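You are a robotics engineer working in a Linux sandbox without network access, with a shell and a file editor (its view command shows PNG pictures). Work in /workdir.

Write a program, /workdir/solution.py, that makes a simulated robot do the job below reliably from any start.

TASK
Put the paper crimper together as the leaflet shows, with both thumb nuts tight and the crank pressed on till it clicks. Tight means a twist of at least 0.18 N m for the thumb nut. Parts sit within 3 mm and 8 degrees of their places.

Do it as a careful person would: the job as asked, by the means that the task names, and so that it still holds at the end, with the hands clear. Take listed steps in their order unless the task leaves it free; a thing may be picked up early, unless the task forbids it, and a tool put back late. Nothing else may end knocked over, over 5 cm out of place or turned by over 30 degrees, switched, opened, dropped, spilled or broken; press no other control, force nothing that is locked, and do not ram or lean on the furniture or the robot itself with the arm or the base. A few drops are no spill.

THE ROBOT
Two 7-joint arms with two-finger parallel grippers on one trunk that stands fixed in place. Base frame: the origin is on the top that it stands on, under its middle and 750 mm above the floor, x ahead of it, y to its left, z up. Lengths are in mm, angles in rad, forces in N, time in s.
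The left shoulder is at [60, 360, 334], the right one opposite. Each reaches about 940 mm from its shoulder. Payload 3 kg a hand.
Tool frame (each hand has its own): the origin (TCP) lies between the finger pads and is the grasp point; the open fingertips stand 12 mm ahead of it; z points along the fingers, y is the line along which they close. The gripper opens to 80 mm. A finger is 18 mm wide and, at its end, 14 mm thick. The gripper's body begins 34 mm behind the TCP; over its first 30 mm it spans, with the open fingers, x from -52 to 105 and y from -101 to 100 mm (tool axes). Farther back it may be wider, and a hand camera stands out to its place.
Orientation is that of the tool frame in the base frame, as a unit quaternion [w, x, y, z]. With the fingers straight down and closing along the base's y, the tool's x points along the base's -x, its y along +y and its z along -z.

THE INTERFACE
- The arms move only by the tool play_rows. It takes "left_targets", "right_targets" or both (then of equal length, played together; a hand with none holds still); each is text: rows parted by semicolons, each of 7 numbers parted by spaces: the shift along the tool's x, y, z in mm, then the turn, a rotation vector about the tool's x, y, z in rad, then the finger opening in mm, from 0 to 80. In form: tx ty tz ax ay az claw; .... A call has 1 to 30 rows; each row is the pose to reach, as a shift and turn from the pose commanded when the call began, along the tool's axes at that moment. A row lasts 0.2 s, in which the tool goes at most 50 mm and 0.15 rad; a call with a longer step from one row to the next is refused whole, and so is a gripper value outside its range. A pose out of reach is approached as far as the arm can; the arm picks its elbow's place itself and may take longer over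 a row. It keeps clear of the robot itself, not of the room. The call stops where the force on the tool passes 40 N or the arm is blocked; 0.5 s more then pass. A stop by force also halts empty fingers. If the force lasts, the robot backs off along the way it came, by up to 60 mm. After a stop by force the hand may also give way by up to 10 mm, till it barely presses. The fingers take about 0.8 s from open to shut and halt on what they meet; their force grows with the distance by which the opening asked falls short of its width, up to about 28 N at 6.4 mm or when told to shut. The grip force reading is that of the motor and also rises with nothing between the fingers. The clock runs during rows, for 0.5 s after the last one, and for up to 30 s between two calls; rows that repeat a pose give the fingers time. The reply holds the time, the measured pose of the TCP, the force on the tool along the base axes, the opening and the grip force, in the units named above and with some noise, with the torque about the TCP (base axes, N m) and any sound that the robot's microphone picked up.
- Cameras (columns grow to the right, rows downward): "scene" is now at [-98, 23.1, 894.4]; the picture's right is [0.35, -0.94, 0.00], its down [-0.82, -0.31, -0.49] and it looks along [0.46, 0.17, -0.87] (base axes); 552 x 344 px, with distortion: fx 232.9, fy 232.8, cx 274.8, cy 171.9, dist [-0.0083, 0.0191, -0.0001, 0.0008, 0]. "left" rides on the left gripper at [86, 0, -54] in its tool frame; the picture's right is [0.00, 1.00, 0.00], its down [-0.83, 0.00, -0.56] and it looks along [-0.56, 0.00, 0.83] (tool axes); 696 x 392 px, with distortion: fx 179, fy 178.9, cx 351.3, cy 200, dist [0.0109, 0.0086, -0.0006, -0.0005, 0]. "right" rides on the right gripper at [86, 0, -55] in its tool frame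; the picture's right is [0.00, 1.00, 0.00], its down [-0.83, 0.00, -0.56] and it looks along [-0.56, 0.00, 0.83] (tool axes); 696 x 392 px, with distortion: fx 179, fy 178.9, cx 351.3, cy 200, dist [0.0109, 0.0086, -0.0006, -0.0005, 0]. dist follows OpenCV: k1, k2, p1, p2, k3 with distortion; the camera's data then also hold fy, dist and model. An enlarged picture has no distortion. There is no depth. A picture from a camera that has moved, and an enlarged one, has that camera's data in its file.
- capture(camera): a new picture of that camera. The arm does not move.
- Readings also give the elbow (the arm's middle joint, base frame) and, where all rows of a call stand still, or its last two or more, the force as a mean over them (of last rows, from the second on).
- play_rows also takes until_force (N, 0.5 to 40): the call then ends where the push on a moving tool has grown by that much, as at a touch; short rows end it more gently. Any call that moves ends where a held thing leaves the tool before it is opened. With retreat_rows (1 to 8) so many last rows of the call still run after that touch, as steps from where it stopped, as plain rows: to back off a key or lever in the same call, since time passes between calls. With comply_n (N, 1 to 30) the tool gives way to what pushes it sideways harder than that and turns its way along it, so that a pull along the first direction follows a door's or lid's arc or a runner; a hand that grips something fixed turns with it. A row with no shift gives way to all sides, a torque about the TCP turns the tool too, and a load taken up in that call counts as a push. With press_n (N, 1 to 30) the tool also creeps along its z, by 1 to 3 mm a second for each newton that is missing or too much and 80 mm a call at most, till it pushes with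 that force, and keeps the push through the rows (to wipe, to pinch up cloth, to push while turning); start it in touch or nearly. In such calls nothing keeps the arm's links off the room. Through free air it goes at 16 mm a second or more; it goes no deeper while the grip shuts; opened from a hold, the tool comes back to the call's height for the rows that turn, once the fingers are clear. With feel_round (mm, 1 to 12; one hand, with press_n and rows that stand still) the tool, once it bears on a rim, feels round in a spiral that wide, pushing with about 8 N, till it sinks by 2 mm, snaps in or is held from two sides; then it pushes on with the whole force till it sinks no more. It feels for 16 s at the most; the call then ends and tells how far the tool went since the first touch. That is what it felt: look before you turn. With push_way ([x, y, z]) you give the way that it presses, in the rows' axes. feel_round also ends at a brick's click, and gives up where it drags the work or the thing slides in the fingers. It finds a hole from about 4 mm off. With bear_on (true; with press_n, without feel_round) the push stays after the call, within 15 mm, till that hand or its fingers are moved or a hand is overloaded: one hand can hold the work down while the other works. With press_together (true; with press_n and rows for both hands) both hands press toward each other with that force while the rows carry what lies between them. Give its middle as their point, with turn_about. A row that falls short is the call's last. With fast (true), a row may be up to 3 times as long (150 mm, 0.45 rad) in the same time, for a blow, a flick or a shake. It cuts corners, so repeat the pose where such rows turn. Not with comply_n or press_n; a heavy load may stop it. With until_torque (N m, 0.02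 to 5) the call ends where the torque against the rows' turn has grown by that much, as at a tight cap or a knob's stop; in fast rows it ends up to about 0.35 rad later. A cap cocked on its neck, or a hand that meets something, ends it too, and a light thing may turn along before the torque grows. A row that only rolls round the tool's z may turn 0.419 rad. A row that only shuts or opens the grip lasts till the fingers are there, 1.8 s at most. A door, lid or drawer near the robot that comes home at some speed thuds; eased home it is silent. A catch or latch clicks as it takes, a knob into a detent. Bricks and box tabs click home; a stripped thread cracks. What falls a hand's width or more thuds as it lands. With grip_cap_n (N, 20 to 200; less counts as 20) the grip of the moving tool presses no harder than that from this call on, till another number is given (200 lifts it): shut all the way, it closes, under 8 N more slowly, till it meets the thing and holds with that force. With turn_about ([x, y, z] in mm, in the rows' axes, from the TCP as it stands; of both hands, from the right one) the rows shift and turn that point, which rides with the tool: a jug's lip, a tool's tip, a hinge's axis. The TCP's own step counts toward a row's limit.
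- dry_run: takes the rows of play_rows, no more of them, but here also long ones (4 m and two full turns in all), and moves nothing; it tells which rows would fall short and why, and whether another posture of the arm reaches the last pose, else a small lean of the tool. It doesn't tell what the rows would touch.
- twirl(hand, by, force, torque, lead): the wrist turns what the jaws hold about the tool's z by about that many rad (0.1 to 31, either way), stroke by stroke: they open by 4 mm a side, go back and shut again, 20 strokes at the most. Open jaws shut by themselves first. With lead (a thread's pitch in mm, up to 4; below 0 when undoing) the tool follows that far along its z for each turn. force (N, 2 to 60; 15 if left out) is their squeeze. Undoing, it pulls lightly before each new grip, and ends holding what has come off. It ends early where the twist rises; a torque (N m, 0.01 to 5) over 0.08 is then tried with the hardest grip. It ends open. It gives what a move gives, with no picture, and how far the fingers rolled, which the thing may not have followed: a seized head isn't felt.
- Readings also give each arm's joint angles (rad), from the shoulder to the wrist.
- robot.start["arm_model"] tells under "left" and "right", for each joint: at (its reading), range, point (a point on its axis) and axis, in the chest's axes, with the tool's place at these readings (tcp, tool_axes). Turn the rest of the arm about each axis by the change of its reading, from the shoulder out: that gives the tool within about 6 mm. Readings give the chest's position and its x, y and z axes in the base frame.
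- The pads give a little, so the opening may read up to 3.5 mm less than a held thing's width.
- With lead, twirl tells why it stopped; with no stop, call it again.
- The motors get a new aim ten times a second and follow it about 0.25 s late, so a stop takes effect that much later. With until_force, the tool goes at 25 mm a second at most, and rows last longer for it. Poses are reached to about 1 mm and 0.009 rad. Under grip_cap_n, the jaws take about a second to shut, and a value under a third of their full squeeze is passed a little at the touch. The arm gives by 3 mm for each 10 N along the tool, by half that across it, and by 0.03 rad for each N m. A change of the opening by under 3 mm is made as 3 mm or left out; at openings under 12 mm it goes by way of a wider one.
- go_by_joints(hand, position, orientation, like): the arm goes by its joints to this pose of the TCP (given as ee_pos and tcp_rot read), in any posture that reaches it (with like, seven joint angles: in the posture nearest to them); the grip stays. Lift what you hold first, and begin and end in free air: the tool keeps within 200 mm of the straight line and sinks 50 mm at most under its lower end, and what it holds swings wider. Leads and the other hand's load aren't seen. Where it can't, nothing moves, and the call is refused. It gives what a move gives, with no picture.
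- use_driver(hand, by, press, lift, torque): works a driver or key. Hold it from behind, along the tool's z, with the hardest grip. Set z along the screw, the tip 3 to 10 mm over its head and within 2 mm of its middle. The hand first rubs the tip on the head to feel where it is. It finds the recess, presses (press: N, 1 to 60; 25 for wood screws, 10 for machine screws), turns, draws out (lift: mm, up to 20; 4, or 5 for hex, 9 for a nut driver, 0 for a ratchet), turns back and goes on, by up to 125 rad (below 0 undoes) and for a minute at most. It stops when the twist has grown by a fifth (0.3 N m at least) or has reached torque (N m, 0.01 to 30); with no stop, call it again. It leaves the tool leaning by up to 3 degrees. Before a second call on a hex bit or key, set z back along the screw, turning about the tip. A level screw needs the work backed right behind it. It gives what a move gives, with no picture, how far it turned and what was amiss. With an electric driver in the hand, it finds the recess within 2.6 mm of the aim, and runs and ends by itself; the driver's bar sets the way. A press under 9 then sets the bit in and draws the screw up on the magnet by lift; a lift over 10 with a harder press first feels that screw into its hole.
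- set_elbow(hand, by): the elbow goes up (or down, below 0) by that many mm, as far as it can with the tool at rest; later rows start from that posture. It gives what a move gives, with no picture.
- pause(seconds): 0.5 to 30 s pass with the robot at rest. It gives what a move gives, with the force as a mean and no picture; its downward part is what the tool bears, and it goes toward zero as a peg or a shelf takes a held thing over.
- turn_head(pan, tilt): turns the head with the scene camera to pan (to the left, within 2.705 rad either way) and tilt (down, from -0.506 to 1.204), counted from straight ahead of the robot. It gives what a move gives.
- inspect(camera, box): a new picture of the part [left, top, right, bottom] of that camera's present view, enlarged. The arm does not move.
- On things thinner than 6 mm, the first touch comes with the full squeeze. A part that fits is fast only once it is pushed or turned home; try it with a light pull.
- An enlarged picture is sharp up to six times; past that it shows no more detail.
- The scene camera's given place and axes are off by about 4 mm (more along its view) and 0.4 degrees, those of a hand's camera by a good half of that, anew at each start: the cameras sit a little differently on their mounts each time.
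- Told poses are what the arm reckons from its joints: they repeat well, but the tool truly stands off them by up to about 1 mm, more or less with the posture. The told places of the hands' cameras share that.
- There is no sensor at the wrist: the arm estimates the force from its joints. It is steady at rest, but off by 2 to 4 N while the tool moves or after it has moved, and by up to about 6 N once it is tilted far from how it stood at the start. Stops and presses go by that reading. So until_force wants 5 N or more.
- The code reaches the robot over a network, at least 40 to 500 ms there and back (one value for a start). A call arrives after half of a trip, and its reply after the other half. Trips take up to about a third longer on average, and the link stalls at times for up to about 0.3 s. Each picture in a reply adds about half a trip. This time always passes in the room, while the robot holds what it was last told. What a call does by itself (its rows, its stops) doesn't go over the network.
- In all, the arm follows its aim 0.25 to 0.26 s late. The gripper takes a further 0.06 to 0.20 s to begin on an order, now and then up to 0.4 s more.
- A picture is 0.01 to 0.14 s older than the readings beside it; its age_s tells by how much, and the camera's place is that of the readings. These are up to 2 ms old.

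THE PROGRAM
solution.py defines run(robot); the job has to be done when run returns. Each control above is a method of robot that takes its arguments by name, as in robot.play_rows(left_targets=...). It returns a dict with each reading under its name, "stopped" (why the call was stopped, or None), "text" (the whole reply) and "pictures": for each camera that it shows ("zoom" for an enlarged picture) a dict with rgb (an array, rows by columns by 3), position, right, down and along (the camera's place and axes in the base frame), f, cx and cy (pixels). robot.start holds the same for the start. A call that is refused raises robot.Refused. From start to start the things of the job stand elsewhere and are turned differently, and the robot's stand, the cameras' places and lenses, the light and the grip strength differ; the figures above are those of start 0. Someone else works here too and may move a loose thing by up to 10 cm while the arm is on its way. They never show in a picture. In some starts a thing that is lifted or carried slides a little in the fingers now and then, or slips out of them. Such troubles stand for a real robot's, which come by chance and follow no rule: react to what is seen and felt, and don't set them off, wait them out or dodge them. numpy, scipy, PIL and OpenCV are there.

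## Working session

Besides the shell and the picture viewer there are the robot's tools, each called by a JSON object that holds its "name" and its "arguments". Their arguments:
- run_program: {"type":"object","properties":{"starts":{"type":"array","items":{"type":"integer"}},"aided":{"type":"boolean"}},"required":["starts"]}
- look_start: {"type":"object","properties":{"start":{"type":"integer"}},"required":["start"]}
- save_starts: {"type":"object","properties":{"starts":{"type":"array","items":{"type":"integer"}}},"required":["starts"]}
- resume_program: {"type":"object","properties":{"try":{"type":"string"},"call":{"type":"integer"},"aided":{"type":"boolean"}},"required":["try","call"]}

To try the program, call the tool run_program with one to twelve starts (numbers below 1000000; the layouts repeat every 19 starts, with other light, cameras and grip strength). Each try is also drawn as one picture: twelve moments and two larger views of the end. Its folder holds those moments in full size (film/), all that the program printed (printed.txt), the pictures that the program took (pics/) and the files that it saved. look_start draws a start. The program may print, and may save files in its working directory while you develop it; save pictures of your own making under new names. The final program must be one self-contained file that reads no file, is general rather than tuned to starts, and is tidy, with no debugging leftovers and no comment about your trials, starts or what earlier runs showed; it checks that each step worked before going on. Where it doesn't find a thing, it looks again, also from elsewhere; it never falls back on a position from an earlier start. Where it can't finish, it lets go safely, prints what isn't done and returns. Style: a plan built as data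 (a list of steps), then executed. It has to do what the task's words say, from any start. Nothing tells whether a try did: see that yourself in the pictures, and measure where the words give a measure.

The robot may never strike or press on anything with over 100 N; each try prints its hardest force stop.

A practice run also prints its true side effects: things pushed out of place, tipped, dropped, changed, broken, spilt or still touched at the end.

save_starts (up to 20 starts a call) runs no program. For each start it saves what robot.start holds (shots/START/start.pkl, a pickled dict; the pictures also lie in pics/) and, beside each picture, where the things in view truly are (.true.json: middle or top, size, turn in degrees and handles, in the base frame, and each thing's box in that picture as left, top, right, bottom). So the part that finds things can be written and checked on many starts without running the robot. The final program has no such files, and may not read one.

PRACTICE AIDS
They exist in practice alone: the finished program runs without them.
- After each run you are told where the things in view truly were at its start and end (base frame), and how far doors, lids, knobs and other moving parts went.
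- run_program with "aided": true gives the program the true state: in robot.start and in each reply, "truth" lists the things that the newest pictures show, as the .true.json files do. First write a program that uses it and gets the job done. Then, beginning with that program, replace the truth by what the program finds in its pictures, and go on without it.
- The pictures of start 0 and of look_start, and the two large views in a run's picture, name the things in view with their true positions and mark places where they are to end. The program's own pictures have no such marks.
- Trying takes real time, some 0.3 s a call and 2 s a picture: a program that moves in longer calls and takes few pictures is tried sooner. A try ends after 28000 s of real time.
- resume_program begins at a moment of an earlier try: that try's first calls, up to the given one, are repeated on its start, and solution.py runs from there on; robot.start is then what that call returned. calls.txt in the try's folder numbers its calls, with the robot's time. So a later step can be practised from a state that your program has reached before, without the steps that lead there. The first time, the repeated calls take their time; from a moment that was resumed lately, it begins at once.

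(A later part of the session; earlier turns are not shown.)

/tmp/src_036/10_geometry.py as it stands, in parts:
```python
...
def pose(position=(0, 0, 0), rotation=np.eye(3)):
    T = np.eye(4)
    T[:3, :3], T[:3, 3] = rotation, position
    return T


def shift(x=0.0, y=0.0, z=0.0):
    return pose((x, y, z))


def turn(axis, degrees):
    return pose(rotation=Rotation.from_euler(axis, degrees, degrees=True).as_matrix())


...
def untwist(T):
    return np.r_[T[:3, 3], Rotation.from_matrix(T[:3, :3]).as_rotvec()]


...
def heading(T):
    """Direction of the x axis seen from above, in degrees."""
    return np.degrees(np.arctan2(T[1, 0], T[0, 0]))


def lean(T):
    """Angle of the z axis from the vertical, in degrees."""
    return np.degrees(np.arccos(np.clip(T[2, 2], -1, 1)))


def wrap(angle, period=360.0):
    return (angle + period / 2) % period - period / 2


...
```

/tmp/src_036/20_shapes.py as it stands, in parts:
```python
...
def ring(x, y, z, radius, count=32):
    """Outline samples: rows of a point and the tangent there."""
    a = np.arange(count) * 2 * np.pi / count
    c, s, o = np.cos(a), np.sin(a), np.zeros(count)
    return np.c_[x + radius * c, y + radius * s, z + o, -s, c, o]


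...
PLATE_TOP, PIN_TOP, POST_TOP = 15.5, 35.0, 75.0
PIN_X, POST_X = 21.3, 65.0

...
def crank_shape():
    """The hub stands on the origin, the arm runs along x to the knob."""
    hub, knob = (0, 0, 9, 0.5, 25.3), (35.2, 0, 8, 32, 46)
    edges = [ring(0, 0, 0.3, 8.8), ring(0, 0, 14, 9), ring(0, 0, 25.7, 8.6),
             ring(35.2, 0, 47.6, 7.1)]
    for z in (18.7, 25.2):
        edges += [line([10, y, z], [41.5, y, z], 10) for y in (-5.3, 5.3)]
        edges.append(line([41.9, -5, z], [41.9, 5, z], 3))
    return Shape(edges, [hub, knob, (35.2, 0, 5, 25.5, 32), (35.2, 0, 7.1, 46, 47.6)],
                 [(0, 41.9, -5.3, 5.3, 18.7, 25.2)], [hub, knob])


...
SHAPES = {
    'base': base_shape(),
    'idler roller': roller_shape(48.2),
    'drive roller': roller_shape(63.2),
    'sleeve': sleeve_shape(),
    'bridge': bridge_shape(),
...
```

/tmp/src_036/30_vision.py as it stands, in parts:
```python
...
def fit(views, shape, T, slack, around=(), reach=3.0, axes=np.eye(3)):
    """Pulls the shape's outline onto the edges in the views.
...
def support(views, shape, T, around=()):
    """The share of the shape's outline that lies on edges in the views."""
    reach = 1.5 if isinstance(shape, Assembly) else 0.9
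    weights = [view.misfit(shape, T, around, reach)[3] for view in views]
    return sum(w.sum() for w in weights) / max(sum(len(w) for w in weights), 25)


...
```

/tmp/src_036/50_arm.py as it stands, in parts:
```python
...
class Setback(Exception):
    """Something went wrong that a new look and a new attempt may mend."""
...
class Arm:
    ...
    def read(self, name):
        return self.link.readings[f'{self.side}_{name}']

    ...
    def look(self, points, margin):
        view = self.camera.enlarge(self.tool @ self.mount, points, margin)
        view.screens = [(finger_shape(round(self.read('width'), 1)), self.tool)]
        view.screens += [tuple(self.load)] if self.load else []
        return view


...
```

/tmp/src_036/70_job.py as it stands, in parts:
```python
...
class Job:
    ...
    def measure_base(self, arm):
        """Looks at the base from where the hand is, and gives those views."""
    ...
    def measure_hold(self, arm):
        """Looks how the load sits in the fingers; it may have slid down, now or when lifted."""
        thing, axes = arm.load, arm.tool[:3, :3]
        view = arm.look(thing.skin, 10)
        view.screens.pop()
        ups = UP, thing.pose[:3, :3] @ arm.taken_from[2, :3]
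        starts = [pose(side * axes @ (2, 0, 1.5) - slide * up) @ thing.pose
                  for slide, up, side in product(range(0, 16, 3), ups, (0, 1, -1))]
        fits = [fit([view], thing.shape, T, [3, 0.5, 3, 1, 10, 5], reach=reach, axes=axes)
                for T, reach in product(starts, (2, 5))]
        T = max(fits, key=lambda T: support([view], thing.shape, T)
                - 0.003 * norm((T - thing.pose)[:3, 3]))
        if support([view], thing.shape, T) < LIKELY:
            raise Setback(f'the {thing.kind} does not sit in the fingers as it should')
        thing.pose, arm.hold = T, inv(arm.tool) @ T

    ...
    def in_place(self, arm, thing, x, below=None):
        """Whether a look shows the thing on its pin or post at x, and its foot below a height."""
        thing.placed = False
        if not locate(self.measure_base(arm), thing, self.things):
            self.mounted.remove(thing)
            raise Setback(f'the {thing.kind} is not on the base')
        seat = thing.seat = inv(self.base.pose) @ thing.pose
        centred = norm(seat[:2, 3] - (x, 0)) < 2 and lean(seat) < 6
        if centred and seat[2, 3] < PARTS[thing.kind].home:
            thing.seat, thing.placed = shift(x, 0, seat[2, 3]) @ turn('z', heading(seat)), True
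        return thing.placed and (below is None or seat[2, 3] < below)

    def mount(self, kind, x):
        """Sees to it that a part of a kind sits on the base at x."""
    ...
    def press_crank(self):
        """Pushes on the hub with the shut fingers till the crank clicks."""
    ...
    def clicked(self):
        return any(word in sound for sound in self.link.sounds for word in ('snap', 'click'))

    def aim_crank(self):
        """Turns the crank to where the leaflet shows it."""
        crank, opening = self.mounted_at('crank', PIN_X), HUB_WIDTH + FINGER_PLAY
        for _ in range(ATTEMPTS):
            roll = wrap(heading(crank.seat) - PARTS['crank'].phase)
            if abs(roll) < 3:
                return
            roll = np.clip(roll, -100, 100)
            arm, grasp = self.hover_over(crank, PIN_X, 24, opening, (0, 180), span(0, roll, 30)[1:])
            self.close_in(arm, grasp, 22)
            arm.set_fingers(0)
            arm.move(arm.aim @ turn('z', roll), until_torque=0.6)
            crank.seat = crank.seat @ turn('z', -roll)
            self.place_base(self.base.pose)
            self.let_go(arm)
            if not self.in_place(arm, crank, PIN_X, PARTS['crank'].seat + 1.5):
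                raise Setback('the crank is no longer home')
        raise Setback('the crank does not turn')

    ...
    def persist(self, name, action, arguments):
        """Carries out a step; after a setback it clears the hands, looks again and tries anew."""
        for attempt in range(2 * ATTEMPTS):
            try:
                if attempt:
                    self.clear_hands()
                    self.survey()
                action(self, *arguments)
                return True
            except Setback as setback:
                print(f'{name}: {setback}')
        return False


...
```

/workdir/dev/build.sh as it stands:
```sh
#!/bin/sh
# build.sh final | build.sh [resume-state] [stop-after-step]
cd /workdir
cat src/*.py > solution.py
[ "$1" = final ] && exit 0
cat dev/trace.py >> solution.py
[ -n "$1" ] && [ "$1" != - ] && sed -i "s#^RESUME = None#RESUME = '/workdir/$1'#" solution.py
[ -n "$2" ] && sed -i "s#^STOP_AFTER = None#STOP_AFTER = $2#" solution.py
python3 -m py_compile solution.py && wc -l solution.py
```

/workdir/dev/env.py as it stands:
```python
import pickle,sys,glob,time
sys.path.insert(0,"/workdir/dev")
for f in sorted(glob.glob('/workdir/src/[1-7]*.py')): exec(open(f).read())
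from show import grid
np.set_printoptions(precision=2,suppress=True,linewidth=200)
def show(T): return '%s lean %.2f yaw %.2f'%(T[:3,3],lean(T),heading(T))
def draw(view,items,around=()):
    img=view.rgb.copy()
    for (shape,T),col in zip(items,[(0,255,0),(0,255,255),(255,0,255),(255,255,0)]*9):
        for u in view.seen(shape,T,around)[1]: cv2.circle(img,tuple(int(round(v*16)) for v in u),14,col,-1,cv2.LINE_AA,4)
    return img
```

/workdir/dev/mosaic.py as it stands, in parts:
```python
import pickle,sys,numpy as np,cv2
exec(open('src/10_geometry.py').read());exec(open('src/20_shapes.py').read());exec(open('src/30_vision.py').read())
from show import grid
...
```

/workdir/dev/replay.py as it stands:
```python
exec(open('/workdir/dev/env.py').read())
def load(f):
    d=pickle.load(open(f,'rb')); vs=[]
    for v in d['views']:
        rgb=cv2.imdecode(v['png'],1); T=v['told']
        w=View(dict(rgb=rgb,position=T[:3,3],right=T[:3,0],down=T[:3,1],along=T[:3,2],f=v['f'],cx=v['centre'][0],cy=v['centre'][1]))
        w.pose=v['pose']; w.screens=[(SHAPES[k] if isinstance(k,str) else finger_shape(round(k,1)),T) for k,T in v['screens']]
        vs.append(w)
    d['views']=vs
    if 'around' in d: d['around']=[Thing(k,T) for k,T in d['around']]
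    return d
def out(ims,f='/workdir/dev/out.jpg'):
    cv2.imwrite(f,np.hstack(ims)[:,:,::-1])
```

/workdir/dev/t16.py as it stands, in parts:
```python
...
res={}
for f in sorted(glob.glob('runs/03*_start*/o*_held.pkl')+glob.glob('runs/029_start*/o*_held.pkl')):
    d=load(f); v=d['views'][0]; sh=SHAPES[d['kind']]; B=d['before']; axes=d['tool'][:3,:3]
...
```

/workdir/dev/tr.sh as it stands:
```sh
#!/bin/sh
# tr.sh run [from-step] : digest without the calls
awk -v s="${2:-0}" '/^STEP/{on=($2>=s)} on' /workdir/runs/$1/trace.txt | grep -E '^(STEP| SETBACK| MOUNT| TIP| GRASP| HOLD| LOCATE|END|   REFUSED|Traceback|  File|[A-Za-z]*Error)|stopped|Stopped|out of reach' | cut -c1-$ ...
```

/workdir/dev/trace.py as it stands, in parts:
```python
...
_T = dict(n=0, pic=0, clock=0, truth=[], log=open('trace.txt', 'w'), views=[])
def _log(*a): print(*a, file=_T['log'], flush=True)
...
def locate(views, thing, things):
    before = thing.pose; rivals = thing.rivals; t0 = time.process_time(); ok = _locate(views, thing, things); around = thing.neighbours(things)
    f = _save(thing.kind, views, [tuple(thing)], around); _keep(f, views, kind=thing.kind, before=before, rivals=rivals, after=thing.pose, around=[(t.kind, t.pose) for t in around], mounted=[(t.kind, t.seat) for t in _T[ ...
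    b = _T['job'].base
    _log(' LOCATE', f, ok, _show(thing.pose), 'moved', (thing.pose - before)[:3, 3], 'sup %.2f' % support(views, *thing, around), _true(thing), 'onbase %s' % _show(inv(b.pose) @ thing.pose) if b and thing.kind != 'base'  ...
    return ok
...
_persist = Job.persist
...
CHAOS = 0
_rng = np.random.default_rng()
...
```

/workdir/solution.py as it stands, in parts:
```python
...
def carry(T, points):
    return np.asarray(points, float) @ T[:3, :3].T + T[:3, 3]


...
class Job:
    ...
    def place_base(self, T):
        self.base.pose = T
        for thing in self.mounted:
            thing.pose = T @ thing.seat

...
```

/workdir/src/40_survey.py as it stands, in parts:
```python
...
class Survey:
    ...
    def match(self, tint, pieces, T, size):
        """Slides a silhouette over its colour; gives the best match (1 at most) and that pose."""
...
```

```bash
cd /workdir && python3 - <<'E'
import re,glob
for f in sorted(glob.glob('/workdir/runs/0[23][0-9]_*/trace.txt')):
    step=None;g=None
    for l in open(f):
        m=re.match(r'STEP (\d+)',l)
        if m: step=int(m[1])
        if l.startswith(' GRASP crank ('): g=re.search(r"'grip', \[([\d, ]*)\], 'w', ([\d.]+)",l)
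        if l.startswith(' HOLD') and step==12 and g:
            m=re.search(r'(o\d+)_held shift (\[.*?\]) turn (\[.*?\]) sup ([\d.]+) .* lean ([\d.]+) yaw (\S+) mid (\[.*?\]) TRUE (\[.*?\]) yaw (\S+) tilt (\d+)',l)
            if m: print(f.split('/')[-2],m[1],'grip',g[1],'w',g[2],'shift',m[2],'turn',m[3],'sup',m[4],'lean',m[5],m[10],'dyaw %.0f'%((float(m[6])-float(m[9])+180)%360-180))
E
cat dev/t33.py 2>/dev/null | head -40; grep -n "held" dev/trace.py
```

```text
029_start0 o059 grip 58 w 51 shift [-1.55  0.69  1.64] turn [1.68 7.33 4.83] sup 0.64 lean 8.6 7 dyaw -1
029_start1 o068 grip 58 w 51 shift [1.06 0.36 0.21] turn [ 0.44  0.42 -2.37] sup 0.59 lean 2.5 3 dyaw -0
029_start2 o062 grip 60 w 51 shift [ 1.81 -0.86 -0.12] turn [-0.88 -2.5   4.79] sup 0.78 lean 4.8 4 dyaw -3
031_start12 o053 grip 2 w 16 shift [-1.15 -0.27 -0.14] turn [-0.26 -0.06  0.73] sup 0.57 lean 0.2 2 dyaw 1
031_start13 o054 grip 58 w 51 shift [-0.49  0.25  0.1 ] turn [0.53 0.37 1.4 ] sup 0.54 lean 0.9 3 dyaw -1
031_start16 o060 grip 6 w 16 shift [ 0.78 -0.42  1.37] turn [ 1.35  5.41 -1.28] sup 0.59 lean 5.4 4 dyaw -2
031_start17 o058 grip 6 w 16 shift [ 0.36 -0.27  0.04] turn [ 0.08 -0.12 -0.1 ] sup 0.66 lean 0.9 1 dyaw -0
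031_start4 o053 grip 24 w 16 shift [ 0.27 -0.75 -0.43] turn [0.18 0.16 0.16] sup 0.65 lean 0.4 1 dyaw -1
031_start8 o052 grip 20 w 16 shift [ 2.29  0.4  -0.69] turn [-0.06  0.23  0.19] sup 0.77 lean 0.5 1 dyaw 0
031_start9 o051 grip 60 w 51 shift [ 2.38 -0.67  0.1 ] turn [-0.33 -0.4   2.84] sup 0.78 lean 2.3 3 dyaw -0
032_start20 o060 grip 24 w 16 shift [ 1.27 -0.21  0.44] turn [-1.    3.81  1.15] sup 0.71 lean 4.1 3 dyaw -3
032_start21 o050 grip 60 w 51 shift [ 2.75 -0.83  0.73] turn [-0.75 -2.45  6.39] sup 0.74 lean 5.9 5 dyaw -5
032_start22 o052 grip 7 w 18 shift [ 0.61 -0.08 -2.14] turn [ 1.32 -0.44 -0.45] sup 0.69 lean 0.9 1 dyaw -1
032_start22 o055 grip 20 w 16 shift [ 1.18  0.25 -1.3 ] turn [ 0.1  -0.15 -0.49] sup 0.75 lean 0.3 0 dyaw 0
032_start25 o054 grip 2 w 16 shift [ 2.82 -0.08 -2.31] turn [ 0.41 -0.12  0.87] sup 0.81 lean 1.8 0 dyaw -0
032_start29 o062 grip 60 w 51 shift [ 1.13 -0.39  0.28] turn [-0.54  0.74  3.59] sup 0.76 lean 2.9 3 dyaw -2
032_start33 o055 grip 16 w 16 shift [ 2.84 -0.39 -0.51] turn [ 0.12 -1.68 -0.14] sup 0.76 lean 1.7 3 dyaw 4
032_start37 o051 grip 6 w 16 shift [ 2.01 -0.14 -3.16] turn [0.21 2.79 2.25] sup 0.83 lean 3.1 2 dyaw 0
035_start0 o057 grip 20 w 16 shift [ 0.32  0.62 -0.04] turn [-0.31 -4.25  0.22] sup 0.73 lean 4.6 5 dyaw 2
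035_start1 o068 grip 7 w 18 shift [ 0.84  0.53 -0.2 ] turn [0.04 0.33 0.69] sup 0.76 lean 0.6 1 dyaw -0
035_start1 o073 grip 20 w 16 shift [ 3.44 -0.24 -1.14] turn [ 0.37 -1.26  0.44] sup 0.77 lean 1.5 2 dyaw 1
035_start3 o055 grip 20 w 16 shift [ 2.09  0.04 -0.4 ] turn [ 0.04 -1.31  0.82] sup 0.78 lean 1.6 2 dyaw 1
035_start34 o065 grip 24 w 16 shift [ 1.01  0.18 -0.61] turn [0.05 0.04 0.8 ] sup 0.79 lean 0.4 1 dyaw 1
035_start4 o063 grip 20 w 16 shift [ 2.13 -0.36 -1.42] turn [ 0.21 -1.47 -0.37] sup 0.77 lean 1.4 1 dyaw 2
035_start7 o070 grip 24 w 16 shift [0.26 0.69 1.43] turn [-0.9   4.08  1.19] sup 0.66 lean 4.1 6 dyaw -5
035_start8 o058 grip 20 w 16 shift [1.8  0.41 0.34] turn [-0.02 -0.25  0.85] sup 0.78 lean 0.2 0 dyaw 1
036_start40 o052 grip 66 w 51 shift [ 2.04 -0.37 -1.32] turn [ 0.44 -0.77  2.04] sup 0.81 lean 1.2 1 dyaw 0
036_start41 o053 grip 12 w 16 shift [ 1.92 -0.53 -1.58] turn [-0.79  3.24  2.31] sup 0.75 lean 3.7 1 dyaw -1
036_start46 o057 grip 26 w 16 shift [ 3.32  0.36 -1.18] turn [-0.02 -0.64  0.42] sup 0.76 lean 0.9 0 dyaw 1
036_start47 o054 grip 66 w 51 shift [ 1.76 -1.48 -0.91] turn [ 0.61 -3.31  1.88] sup 0.78 lean 3.4 3 dyaw -0
036_start49 o053 grip 66 w 51 shift [ 1.58  0.36 -1.29] turn [ 0.39 -3.18  0.47] sup 0.80 lean 3.3 3 dyaw 0
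036_start50 o053 grip 22 w 16 shift [ 0.52 -0.43  1.18] turn [-0.27 -2.01 -0.86] sup 0.68 lean 2.0 1 dyaw -6
036_start51 o053 grip 64 w 51 shift [ 1.21  1.08 -1.17] turn [0.35 1.35 2.99] sup 0.69 lean 2.8 3 dyaw 1
036_start52 o054 grip 22 w 16 shift [ 3.85 -0.35 -1.52] turn [ 0.18 -1.28 -1.24] sup 0.80 lean 1.3 3 dyaw 3
036_start53 o055 grip 30 w 16 shift [-6.61  0.04 15.06] turn [-0.69 -8.28  5.4 ] sup 0.45 lean 9.7 7 dyaw -21
036_start54 o054 grip 12 w 16 shift [-0.11 -0.57 -1.07] turn [-0.64  0.33  0.53] sup 0.77 lean 0.6 3 dyaw 0
036_start55 o057 grip 12 w 16 shift [ 2.57 -0.36 -2.53] turn [0.25 1.53 1.51] sup 0.86 lean 1.8 1 dyaw 0
036_start56 o056 grip 12 w 16 shift [ 0.57 -0.23 -2.16] turn [-0.74  0.91  2.72] sup 0.80 lean 1.8 4 dyaw 3
exec(open('dev/replay.py').read())
rows=pickle.load(open('dev/holds2.pkl','rb'))
for r in rows:
    d=load(r['f']); v=d['views'][0]; shape=SHAPES[d['kind']]; axes=d['tool'][:3,:3]
    down=axes@r['down']
    starts=[pose(s*w+axes@a)@d['before'] for w in ([down]+[-UP]*int(down[2]>-0.95)) for s in (0,3,6,9,12,15) for a in ((0,0,0),(2,0,1.5),(-2,0,-1.5))]
    t0=time.time()
    fits=[fit([v],shape,T,[3,0.5,3,1,10,5],reach=reach,axes=axes) for T in starts for reach in (2,5)]
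    sups=[support([v],shape,T) for T in fits]
    T=fits[np.argmax(sups)]
    if max(sups)>r['sup2']+0.04 or max(sups)<0.66: print(r['f'][14:-9],r['kind'],'changed',(T-r['T'])[:3,3],'%.2f->%.2f'%(r['sup2'],max(sups)),'went',r['went'],'%.1fs'%(time.time()-t0))
    r.update(T3=T,sup3=max(sups),axes=axes)
pickle.dump(rows,open('dev/holds3.pkl','wb'))
61:            f = _save('held', got, [tuple(arm.load)]); _keep(f, got, kind=arm.load.kind, before=arm.tool @ H, after=arm.load.pose, tool=arm.tool)
```

```bash
cd /workdir && cat /tmp/t38.txt | tail -15; cat > dev/t39.py <<'E'
# crank holds with swivels about the knob
exec(open('dev/replay.py').read())
import re
for f in sorted(glob.glob('/workdir/runs/0[23][0-9]_*/trace.txt')):
    step=None;g=None
    for l in open(f):
        m=re.match(r'STEP (\d+)',l)
        if m: step=int(m[1])
        if l.startswith(' GRASP crank ('): g=re.search(r"'grip', \[([\d, ]*)\], 'w', ([\d.]+)",l)
        if l.startswith(' HOLD') and step==12 and g:
            m=re.search(r'(o\d+)_held .* TRUE (\[.*?\]) yaw (\S+) tilt (\d+)',l)
            p=f.replace('trace.txt',m[1]+'_held.pkl')
            try: d=load(p)
            except Exception as e: continue
            v=d['views'][0]; shape=SHAPES['crank']; axes=d['tool'][:3,:3]; B=d['before']
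            t0=time.time()
            starts=[pose(side*axes@(2,0,1.5))@B@shift(35.2)@turn('z',a)@shift(-35.2) for a in range(-30,31,6) for side in (0,1,-1)]
            fits=[d['after']]+[fit([v],shape,T,[3,0.5,3,1,10,5],reach=reach,axes=axes) for T in starts for reach in (2,5)]
            T=max(fits,key=lambda T:support([v],shape,T)-0.003*norm((T-B)[:3,3]))
            A=d['after']
            print(f.split('/')[-2],'grip',g[1],'sup %.2f->%.2f'%(support([v],shape,A),support([v],shape,T)),'dyaw %.0f->%.0f'%(wrap(heading(A)-float(m[3])),wrap(heading(T)-float(m[3]))),'lean %.1f->%.1f true %s'%(lean(A),lean(T),m[4]),'hub moved',(T-A)[:3,3],'%.1fs'%(time.time()-t0),flush=True)
E
export OMP_NUM_THREADS=1; python3 dev/t39.py
```

```text
035_start5 [] [] [[330.0, -139.0, 25.0], [222.0, -221.0, 25.0]]
035_start6 [] [] [[245.0, -35.0, 25.0], [307.0, -35.0, 25.0]]
035_start7 [] [] [[229.0, -238.0, 25.0], [239.0, -178.0, 25.0]]
035_start8 [] [] [[277.0, -152.0, 25.0], [378.0, -272.0, 25.0]]
036_start40 [] [('sleeve', 13), ('sleeve', 13)] [[219.0, -264.0, 9.0], [398.0, -193.0, 25.0]]
036_start41 [] [] [[221.0, -227.0, 25.0], [353.0, -76.0, 25.0]]
036_start46 [] [] [[274.0, -146.0, 25.0], [374.0, -266.0, 25.0]]
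036_start47 [] [] [[402.0, -93.0, 25.0], [189.0, -233.0, 9.0]]
036_start49 [] [] [[288.0, -233.0, 9.0], [300.0, -61.0, 25.0]]
036_start50 [] [] [[360.0, -211.0, 25.0], [242.0, -84.0, 25.0]]
036_start51 [] [('thumb nut', 13)] [[343.0, -98.0, 9.0], [176.0, -132.0, 25.0]]
036_start52 [] [('sleeve', 175)] [[320.0, -278.0, 9.0], [396.0, -120.0, 25.0]]
036_start53 [] [] [[225.0, -240.0, 25.0], [198.0, -137.0, 9.0]]
036_start54 [] [] [[260.0, -42.0, 25.0], [345.0, -151.0, 25.0]]
036_start55 [] [] [[251.0, -185.0, 25.0], [359.0, -144.0, 25.0]]
029_start0 grip 58 sup 0.64->0.67 dyaw -1->2 lean 8.6->9.5 true 7 hub moved [1.32 0.02 1.33] 0.6s
029_start1 grip 58 sup 0.58->0.69 dyaw -0->-0 lean 2.5->2.7 true 3 hub moved [ 0.13 -0.7   0.23] 0.6s
029_start2 grip 60 sup 0.77->0.78 dyaw -3->-3 lean 4.8->4.9 true 4 hub moved [-0.02  0.13  0.04] 0.6s
031_start12 grip 2 sup 0.57->0.80 dyaw 1->-4 lean 0.2->5.3 true 2 hub moved [-0.43  1.24  1.89] 0.5s
031_start13 grip 58 sup 0.54->0.66 dyaw -1->-1 lean 0.9->3.1 true 3 hub moved [-0.59  0.12  0.4 ] 0.6s
031_start16 grip 6 sup 0.59->0.73 dyaw -2->1 lean 5.4->3.1 true 4 hub moved [-1.4  -0.07  0.73] 0.5s
031_start17 grip 6 sup 0.68->0.70 dyaw -0->0 lean 0.9->1.5 true 1 hub moved [ 0.19 -0.22 -0.13] 0.5s
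031_start4 grip 24 sup 0.65->0.75 dyaw -1->-1 lean 0.4->0.7 true 1 hub moved [ 0.15 -1.33 -0.68] 0.6s
031_start8 grip 20 sup 0.77->0.77 dyaw -0->-0 lean 0.5->0.5 true 1 hub moved [0. 0. 0.] 0.6s
031_start9 grip 60 sup 0.76->0.76 dyaw -0->-0 lean 2.3->2.4 true 3 hub moved [-0.02  0.01 -0.  ] 0.6s
032_start20 grip 24 sup 0.69->0.72 dyaw -3->1 lean 4.1->5.0 true 3 hub moved [-0.96 -0.63  0.29] 0.6s
032_start21 grip 60 sup 0.73->0.80 dyaw -5->0 lean 5.9->4.6 true 5 hub moved [-0.24  1.74  0.5 ] 0.6s
032_start22 grip 7 sup 0.69->0.70 dyaw -1->1 lean 0.9->2.0 true 1 hub moved [-0.53  0.88 -0.49] 0.6s
032_start22 grip 20 sup 0.75->0.75 dyaw 0->0 lean 0.3->0.3 true 0 hub moved [0. 0. 0.] 0.5s
032_start25 grip 2 sup 0.82->0.82 dyaw -0->-0 lean 1.8->1.9 true 0 hub moved [-0.04  0.01  0.04] 0.5s
032_start29 grip 60 sup 0.75->0.76 dyaw -2->-2 lean 2.9->2.8 true 3 hub moved [-0.05  0.19  0.02] 0.6s
032_start33 grip 16 sup 0.74->0.75 dyaw 4->14 lean 1.7->1.2 true 3 hub moved [-0.46  0.03 -0.05] 0.6s
032_start37 grip 6 sup 0.83->0.83 dyaw 0->0 lean 3.1->3.1 true 2 hub moved [0. 0. 0.] 0.5s
035_start0 grip 20 sup 0.72->0.72 dyaw 2->2 lean 4.6->5.6 true 5 hub moved [-0.13  0.6  -0.01] 0.6s
035_start1 grip 7 sup 0.76->0.76 dyaw -0->-0 lean 0.6->0.6 true 1 hub moved [0. 0. 0.] 0.6s
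035_start1 grip 20 sup 0.77->0.77 dyaw 1->1 lean 1.5->1.2 true 2 hub moved [ 0.01 -0.08  0.02] 0.5s
035_start3 grip 20 sup 0.78->0.78 dyaw 1->1 lean 1.6->1.6 true 2 hub moved [0. 0. 0.] 0.6s
035_start34 grip 24 sup 0.78->0.78 dyaw 1->1 lean 0.4->0.5 true 1 hub moved [-0.   -0.07 -0.01] 0.6s
035_start4 grip 20 sup 0.76->0.78 dyaw 2->2 lean 1.4->2.4 true 1 hub moved [-0.46 -0.47 -0.04] 0.6s
035_start7 grip 24 sup 0.64->0.72 dyaw -5->1 lean 4.1->5.5 true 6 hub moved [-1.2  -0.41  0.34] 0.5s
035_start8 grip 20 sup 0.78->0.78 dyaw 1->1 lean 0.2->0.2 true 0 hub moved [0. 0. 0.] 0.6s
036_start40 grip 66 sup 0.79->0.80 dyaw 0->0 lean 1.2->1.1 true 1 hub moved [ 0.   -0.01  0.03] 0.6s
036_start41 grip 12 sup 0.76->0.76 dyaw -1->-1 lean 3.7->3.7 true 1 hub moved [0. 0. 0.] 0.5s
036_start46 grip 26 sup 0.76->0.76 dyaw 1->1 lean 0.9->0.9 true 0 hub moved [0. 0. 0.] 0.6s
036_start47 grip 66 sup 0.76->0.76 dyaw -0->-0 lean 3.4->3.4 true 3 hub moved [0. 0. 0.] 0.6s
036_start49 grip 66 sup 0.79->0.79 dyaw 0->0 lean 3.3->3.2 true 3 hub moved [ 0.   -0.01  0.02] 0.6s
036_start50 grip 22 sup 0.67->0.70 dyaw -6->4 lean 2.0->3.5 true 1 hub moved [-1.43  0.51 -0.8 ] 0.5s
036_start51 grip 64 sup 0.65->0.65 dyaw 1->0 lean 2.8->3.9 true 3 hub moved [-0.19 -0.17  0.56] 0.6s
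036_start52 grip 22 sup 0.80->0.80 dyaw 3->3 lean 1.3->1.3 true 3 hub moved [0. 0. 0.] 0.5s
036_start53 grip 30 sup 0.46->0.79 dyaw -21->-2 lean 9.7->7.7 true 7 hub moved [ 0.44 -0.4  -0.67] 0.6s
036_start54 grip 12 sup 0.76->0.77 dyaw 0->0 lean 0.6->0.6 true 3 hub moved [-0.01  0.01  0.  ] 0.5s
036_start55 grip 12 sup 0.84->0.84 dyaw 0->0 lean 1.8->1.8 true 1 hub moved [0. 0. 0.] 0.5s
036_start56 grip 12 sup 0.78->0.79 dyaw 3->-1 lean 1.8->5.2 true 4 hub moved [-0.13  1.67 -0.3 ] 0.5s
```

```bash
cd /workdir && python3 - <<'E'
p='src/70_job.py'; s=open(p).read()
def rep(old,new):
    global s
    assert s.count(old)==1,old
    s=s.replace(old,new)
rep('''        """Looks how the load sits in the fingers; it may have slid down, now or when lifted."""
''','''        """Looks how the load sits in the fingers.

        It may have slid down, now or when lifted; the crank may also swivel about its knob.
        """
''')
rep('''        starts = [pose(side * axes @ (2, 0, 1.5) - slide * up) @ thing.pose
                  for slide, up, side in product(range(0, 16, 3), ups, (0, 1, -1))]
''','''        places = [pose(-slide * up) @ thing.pose for slide, up in product(range(0, 16, 3), ups)]
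        if thing.kind == 'crank':
            places += [thing.pose @ shift(KNOB_X) @ turn('z', swivel) @ shift(-KNOB_X)
                       for swivel in range(-30, 31, 6)]
        starts = [pose(side * axes @ (2, 0, 1.5)) @ T for T, side in product(places, (0, 1, -1))]
''')
rep('''                - 0.003 * norm((T - thing.pose)[:3, 3]))
''','''                - 0.003 * norm(untwist(inv(thing.pose) @ T) * [1, 1, 1, 0, 0, 60]))
''')
rep('''        """Whether a look shows the thing on its pin or post at x, and its foot below a height."""
        thing.placed = False
        if not locate(self.measure_base(arm), thing, self.things):
            self.mounted.remove(thing)
            raise Setback(f'the {thing.kind} is not on the base')
''','''        """Whether a look shows the thing on its pin or post at x, and its foot below a height.

        A thing that was seen there before is given up only after a second look.
        """
        seen_before, thing.placed = thing.placed, False
        if not locate(self.measure_base(arm), thing, self.things):
            if not seen_before:
                self.mounted.remove(thing)
            raise Setback(f'the {thing.kind} is not seen on the base')
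''')
rep('''        """Turns the crank to where the leaflet shows it."""
''','''        """Turns the crank to where the leaflet shows it."""
        self.mount('crank', PIN_X)
        if not self.clicked():
            self.press_crank()
''')
rep('''        """Carries out a step; after a setback it clears the hands, looks again and tries anew."""
''','''        """Carries out a step; after a setback it clears the hands, looks again and tries anew.

        A measurement or a search that comes to nothing (ValueError) counts as a setback too.
        """
''')
rep('''            except Setback as setback:
                print(f'{name}: {setback}')
''','''            except (Setback, ValueError) as setback:
                print(f'{name}: {setback}')
''')
rep('''            except Setback as setback:
                print(f'hands clear: {setback}')
''','''            except (Setback, ValueError) as setback:
                print(f'hands clear: {setback}')
''')
open(p,'w').write(s)
p='src/20_shapes.py'; s=open(p).read()
rep('PIN_X, POST_X = 21.3, 65.0','PIN_X, POST_X, KNOB_X = 21.3, 65.0, 35.2')
rep('(35.2, 0, 8, 32, 46)','(KNOB_X, 0, 8, 32, 46)')
rep('ring(35.2, 0, 47.6, 7.1)','ring(KNOB_X, 0, 47.6, 7.1)')
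rep('[hub, knob, (35.2, 0, 5, 25.5, 32), (35.2, 0, 7.1, 46, 47.6)]','[hub, knob, (KNOB_X, 0, 5, 25.5, 32), (KNOB_X, 0, 7.1, 46, 47.6)]')
open(p,'w').write(s)
p='src/60_plan.py'; s=open(p).read()
s=s.replace('(35.2, 0,','(KNOB_X, 0,')
open(p,'w').write(s)
E
grep -n "35\.2" src/*.py; awk 'length>100{print FILENAME": "FNR}' src/*.py; cat dev/trace.py | sed -n 1,200p
```

```text
src/20_shapes.py:94:PIN_X, POST_X, KNOB_X = 21.3, 65.0, 35.2


# ======== development trace ========
import pickle, time, traceback
np.set_printoptions(precision=2, suppress=True, linewidth=220)
RESUME = None
STOP_AFTER = None
_T = dict(n=0, pic=0, clock=0, truth=[], log=open('trace.txt', 'w'), views=[])
def _log(*a): print(*a, file=_T['log'], flush=True)
def _show(T): return '%s lean %.1f yaw %.1f' % (T[:3, 3], lean(T), heading(T))
_TN = {'base': 'crimper base', 'leaflet': 'crimper leaflet', 'bridge': 'bridge plate', 'sleeve': 'spacer sleeve'}
def _true(th):
    c = [t for t in _T['truth'] if t['name'] == _TN.get(th.kind, th.kind)]
    if not c: return ''
    t = min(c, key=lambda t: norm(th.middle - t['centre']))
    return 'mid %s TRUE %s yaw %s tilt %s' % (th.middle.round(1), t['centre'], t.get('yaw'), t.get('tilt'))
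_call = Link.call
def _traced(self, control, **kw):
    args = {k: (('%d rows ..' % (v.count(';') + 1)) + ' '.join('%g' % round(float(x), 2) for x in v.split(';')[-1].split()) if isinstance(v, str) and k.endswith('targets') else np.round(v, 2).tolist() if isinstance(v, list) else v) for k, v in kw.items() if k not in ('orientation', 'box')}
    try: r = _call(self, control, **kw)
    except Setback as e:
        _log('   refused' if control == 'go_by_joints' else '   REFUSED', control, args, str(e)[:200]); _T['n'] += 0; raise
    _T['n'] += 1
    if r.get('truth'): _T['truth'] = r['truth']
    if control == 'inspect': _T['last'] = r['pictures']['zoom']; return r
    side = kw.get('hand') or ('left' if 'left_targets' in kw else 'right' if 'right_targets' in kw else _T.get('side', 'left')); _T['side'] = side
    notes = [x[:260] for x in r['text'].split('\n') if not x.startswith(('left_', 'right_', 'chest', 'clock', 'head', 'left joints', 'right joints', 'stops so far'))]
    if 'left_ee_pos' in r:
        _T['clock'] = r['clock']
        _log('   %d t%.0f %s' % (_T['n'], r['clock'], control[:4]), ' '.join('%s=%s' % (k[:7], v) for k, v in args.items() if k != 'hand'), '->', side[0], r[side + '_ee_pos'], 'F', r[side + '_ft_force'], 'Tz', r[side + '_torque'][2], 'w', r[side + '_width'], notes or '')
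    else: _log('   %d %s' % (_T['n'], control), [n[:200] for n in notes] if control == 'dry_run' and 'short' in r['text'] else '')
    return r
Link.call = _traced
def _save(name, views, items, around=()):
    _T['pic'] += 1; ims = []
    for v in views:
        img = v.rgb.copy()
        for (shape, T), col in zip(items, [(0, 255, 0), (0, 255, 255), (255, 0, 255), (255, 255, 0)] * 9):
            for u in v.seen(shape, T, around)[1]: cv2.circle(img, tuple(int(round(x * 16)) for x in u), 12, col, -1, cv2.LINE_AA, 4)
        ims.append(cv2.resize(img, views[0].rgb.shape[1::-1]))
    img = np.hstack(ims) if len(ims) < 4 else np.vstack([np.hstack(ims[:3]), np.hstack(ims[3:6])])
    f = 'o%03d_%s' % (_T['pic'], name.replace(' ', '_')); cv2.imwrite(f + '.jpg', img[:, :, ::-1], [1, 85])
    return f
def _keep(f, views, **more):
    pickle.dump(dict(views=[dict(png=cv2.imencode('.jpg', v.rgb, [1, 97])[1], pose=v.pose, told=v.told, f=v.f, centre=v.centre, screens=[(next((k for k, s in SHAPES.items() if s is sh), None) or -2 * sh.boxes[1][3], T) for sh, T in v.screens]) for v in views], **more), open(f + '.pkl', 'wb'))
_locate = locate
def locate(views, thing, things):
    before = thing.pose; rivals = thing.rivals; t0 = time.process_time(); ok = _locate(views, thing, things); around = thing.neighbours(things)
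    f = _save(thing.kind, views, [tuple(thing)], around); _keep(f, views, kind=thing.kind, before=before, rivals=rivals, after=thing.pose, around=[(t.kind, t.pose) for t in around], mounted=[(t.kind, t.seat) for t in _T['job'].mounted])
    b = _T['job'].base
    _log(' LOCATE', f, ok, _show(thing.pose), 'moved', (thing.pose - before)[:3, 3], 'sup %.2f' % support(views, *thing, around), _true(thing), 'onbase %s' % _show(inv(b.pose) @ thing.pose) if b and thing.kind != 'base' and norm(thing.middle - b.middle) < 110 and thing.pose[2, 3] > 14 else '', '%.1fs' % (time.process_time() - t0))
    return ok
_hold = Job.measure_hold
def _mh(self, arm):
    H = arm.hold; look = arm.look; got = []
    arm.look = lambda *a: got.append(look(*a)) or got[-1]
    try: _hold(self, arm)
    finally:
        del arm.look
        if got:
            f = _save('held', got, [tuple(arm.load)]); _keep(f, got, kind=arm.load.kind, before=arm.tool @ H, after=arm.load.pose, tool=arm.tool)
            m = arm.load.shape.middle
            _log(' HOLD', f, 'shift', carry(arm.hold, m) - carry(H, m), 'turn', np.degrees(untwist(arm.hold @ inv(H))[3:]), 'sup %.2f' % support(got, *arm.load), _show(arm.load.pose), _true(arm.load))
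Job.measure_hold = _mh
_fm = fit_mount
def fit_mount(views, T, pad_view, pads):
    e, T = _fm(views, T, pad_view, pads)
    f = _save('mount', views, [(SHAPES['base'], T)]); _keep(f, views + [pad_view])
    _log(' MOUNT', f, untwist(e)[:3], np.degrees(untwist(e)[3:]), _show(T), 'sup %.2f pads %.2f' % (support(views, BASE_CIRCLES, T), support([pad_view], *pads)))
    return e, T
_still = Job.still_there
def _st(self, arm, thing):
    look = arm.look; got = []
    arm.look = lambda *a: got.append(look(*a)) or got[-1]
    try: ok = _still(self, arm, thing)
    finally: del arm.look
    around = thing.neighbours(self.things); T = fit(got, *thing, [4, 4, 0.1, 0.1, 0.1, 1], around); ray = thing.middle - got[0].pose[:3, 3]
    _log(' STILL', bool(ok), '' if ok else _save('still', got, [tuple(thing)], around), thing.kind, (T - thing.pose)[:3, 3], 'across %.1f sup %.2f' % (norm(np.cross((T - thing.pose)[:3, 3], ray)) / norm(ray), support(got, thing.shape, T, around)))
    return ok
Job.still_there = _st
_tip = Job.tip_offset
def _to(self, views, x, top):
    o = _tip(self, views, x, top); _log(' TIP', o); return o
Job.tip_offset = _to
_stock = Job.take_stock
def _ts(self, views, former):
    _stock(self, views, former); f = _save('survey', views, [tuple(t) for t in self.things]); _keep(f, views)
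    _log(' STOCK', f, 'missing', self.missing())
    for t in self.things: _log('     ', t.kind, _show(t.pose), _true(t))
Job.take_stock = _ts
_choose = Job.choose_grasp
def _cg(self, thing, x):
    t0 = time.process_time(); g = _choose(self, thing, x)
    _log(' GRASP', thing.kind, g and (g.arm.side, 'grip', [i for i, h in enumerate(PARTS[thing.kind].grips) if h is g.grip], 'w', g.grip.width, 'cant', g.grip.cant, 'cost %.1f' % g.cost, 'direct', bool(g.direct), str(g.tool[:3, 3]), str(g.tool[:3, 2])), '%.1fs' % (time.process_time() - t0))
    return g
Job.choose_grasp = _cg
def _state(job):
    th = lambda t: (t.kind, t.pose, t.rivals, t.seat, t.placed)
    return dict(start=_T['start'], n=_T['n'], base=job.base and th(job.base), loose=[th(t) for t in job.loose], mounted=[th(t) for t in job.mounted], scene=job.scene.offset,
                arms={s: (a.camera.offset, a.camera.mount_error, a.aim, a.opening) for s, a in job.arms.items()})
class _Shell:
    def __init__(s, robot, start): s._r, s.start = robot, start
    def __getattr__(s, k): return getattr(s._r, k)
_persist = Job.persist
def _p(self, name, action, arguments):
    k = [p[0] for p in PLAN].index(name)
    if k < _T.get('first', 0): return True
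    _log('STEP', k, name, 'call', _T['n'], 't', _T['clock']); pickle.dump(dict(_state(self), step=k), open('state_%02d.pkl' % k, 'wb'))
    ok = _persist(self, name, action, arguments)
    if STOP_AFTER == k: raise SystemExit
    return ok
Job.persist = _p
MAX_SURVEYS = 7
_sv = Job.survey
def _survey(self):
    _T['surveys'] = _T.get('surveys', 0) + 1
    if _T['surveys'] > MAX_SURVEYS: raise SystemExit
    _sv(self)
Job.survey = _survey
_sinit = Setback.__init__
def _si(self, *a):
    if 'go_by_joints was' not in a[0]: _log(' SETBACK', *a)
    Exception.__init__(self, *a)
Setback.__init__ = _si
_init = Job.__init__
def _i(self, robot):
    _T['job'] = self
    if not RESUME: _T['start'] = robot.start; return _init(self, robot)
    st = pickle.load(open(RESUME, 'rb')); _T['start'] = st['start']; _init(self, _Shell(robot, st['start'])); self.link.readings = robot.start
    def th(d):
        t = Thing(d[0], d[1]); t.rivals, t.seat = d[2:4]; t.placed = d[4] if len(d) > 4 else t.seat is not None; return t
    self.base = st['base'] and th(st['base']); self.loose = [th(d) for d in st['loose']]; self.mounted = [th(d) for d in st['mounted']]; self.scene.offset = st['scene']
    for s, a in self.arms.items(): a.camera.offset, a.camera.mount_error, a.aim, a.opening = st['arms'][s]
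    if 'left_ee_pos' not in robot.start: self.link.readings = robot.pause(seconds=0.5); st['n'] += 1
    _T['n'], _T['first'] = st['n'], st['step']
Job.__init__ = _i
CHAOS = 0
_rng = np.random.default_rng()
_take = Job.take
def _tk(self, thing, grasp):
    _take(self, thing, grasp); arm = grasp.arm; key = ('drop', thing.kind)
    if _rng.random() < CHAOS and key not in _T:
        _T[key] = 1; pitch = _rng.choice([0, 0, 25, 40]); over = _rng.random() < 0.3
        if over:
            self.travel(arm, way_to_seat(self.room(arm), thing.kind, arm.hold, arm.read('width'), self.seats(thing.kind, _rng.choice([-POST_X, POST_X, PIN_X])))[0])
            arm.move(shift(*_rng.normal(0, 15, 2)) @ arm.aim)
        elif pitch and arm.can_move(arm.aim @ turn('y', pitch)): arm.move(arm.aim @ turn('y', pitch))
        _log(' CHAOS drop', thing.kind, 'pitch', pitch, 'over base' * int(over), _show(thing.pose))
        arm.set_fingers(80); arm.set_fingers(0)
Job.take = _tk
_run = run
def run(robot):
    try:
        _run(robot)
    except SystemExit: pass
    except Exception: _log(traceback.format_exc()); print(traceback.format_exc()[-700:])
    _log('END', _T['n'], _T['clock']); print('end at', _T['clock'])
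```

```bash
cd /workdir && python3 - <<'E'
p='dev/trace.py'; s=open(p).read()
old="    ok = _persist(self, name, action, arguments)\n"
new='''    if k in _T.setdefault('shoves', list(_rng.choice(np.arange(2, 15), BASE_CHAOS, replace=False))):
        d = carry(turn('z', _rng.uniform(0, 360)), [_rng.uniform(25, 70), 0, 0]); a = _rng.uniform(-20, 20)
        self.place_base(pose(d) @ self.base.pose @ turn('z', a)); _log(' CHAOS base belief', d, a)
'''+old
assert s.count(old)==1; s=s.replace(old,new).replace("CHAOS = 0\n","CHAOS = 0\nBASE_CHAOS = 0\n")
open(p,'w').write(s)
E
sed -i 's/ SETBACK| MOUNT/ SETBACK| CHAOS| MOUNT/' dev/tr.sh; sh dev/build.sh && sed -i 's/^BASE_CHAOS = 0/BASE_CHAOS = 3/; s/^MAX_SURVEYS = 7/MAX_SURVEYS = 14/' solution.py && grep -n "^BASE_CHAOS\|^CHAOS\|^MAX_SURV" solution.py
```

```text
2138 solution.py
2093:MAX_SURVEYS = 14
2117:CHAOS = 0
2118:BASE_CHAOS = 3
```

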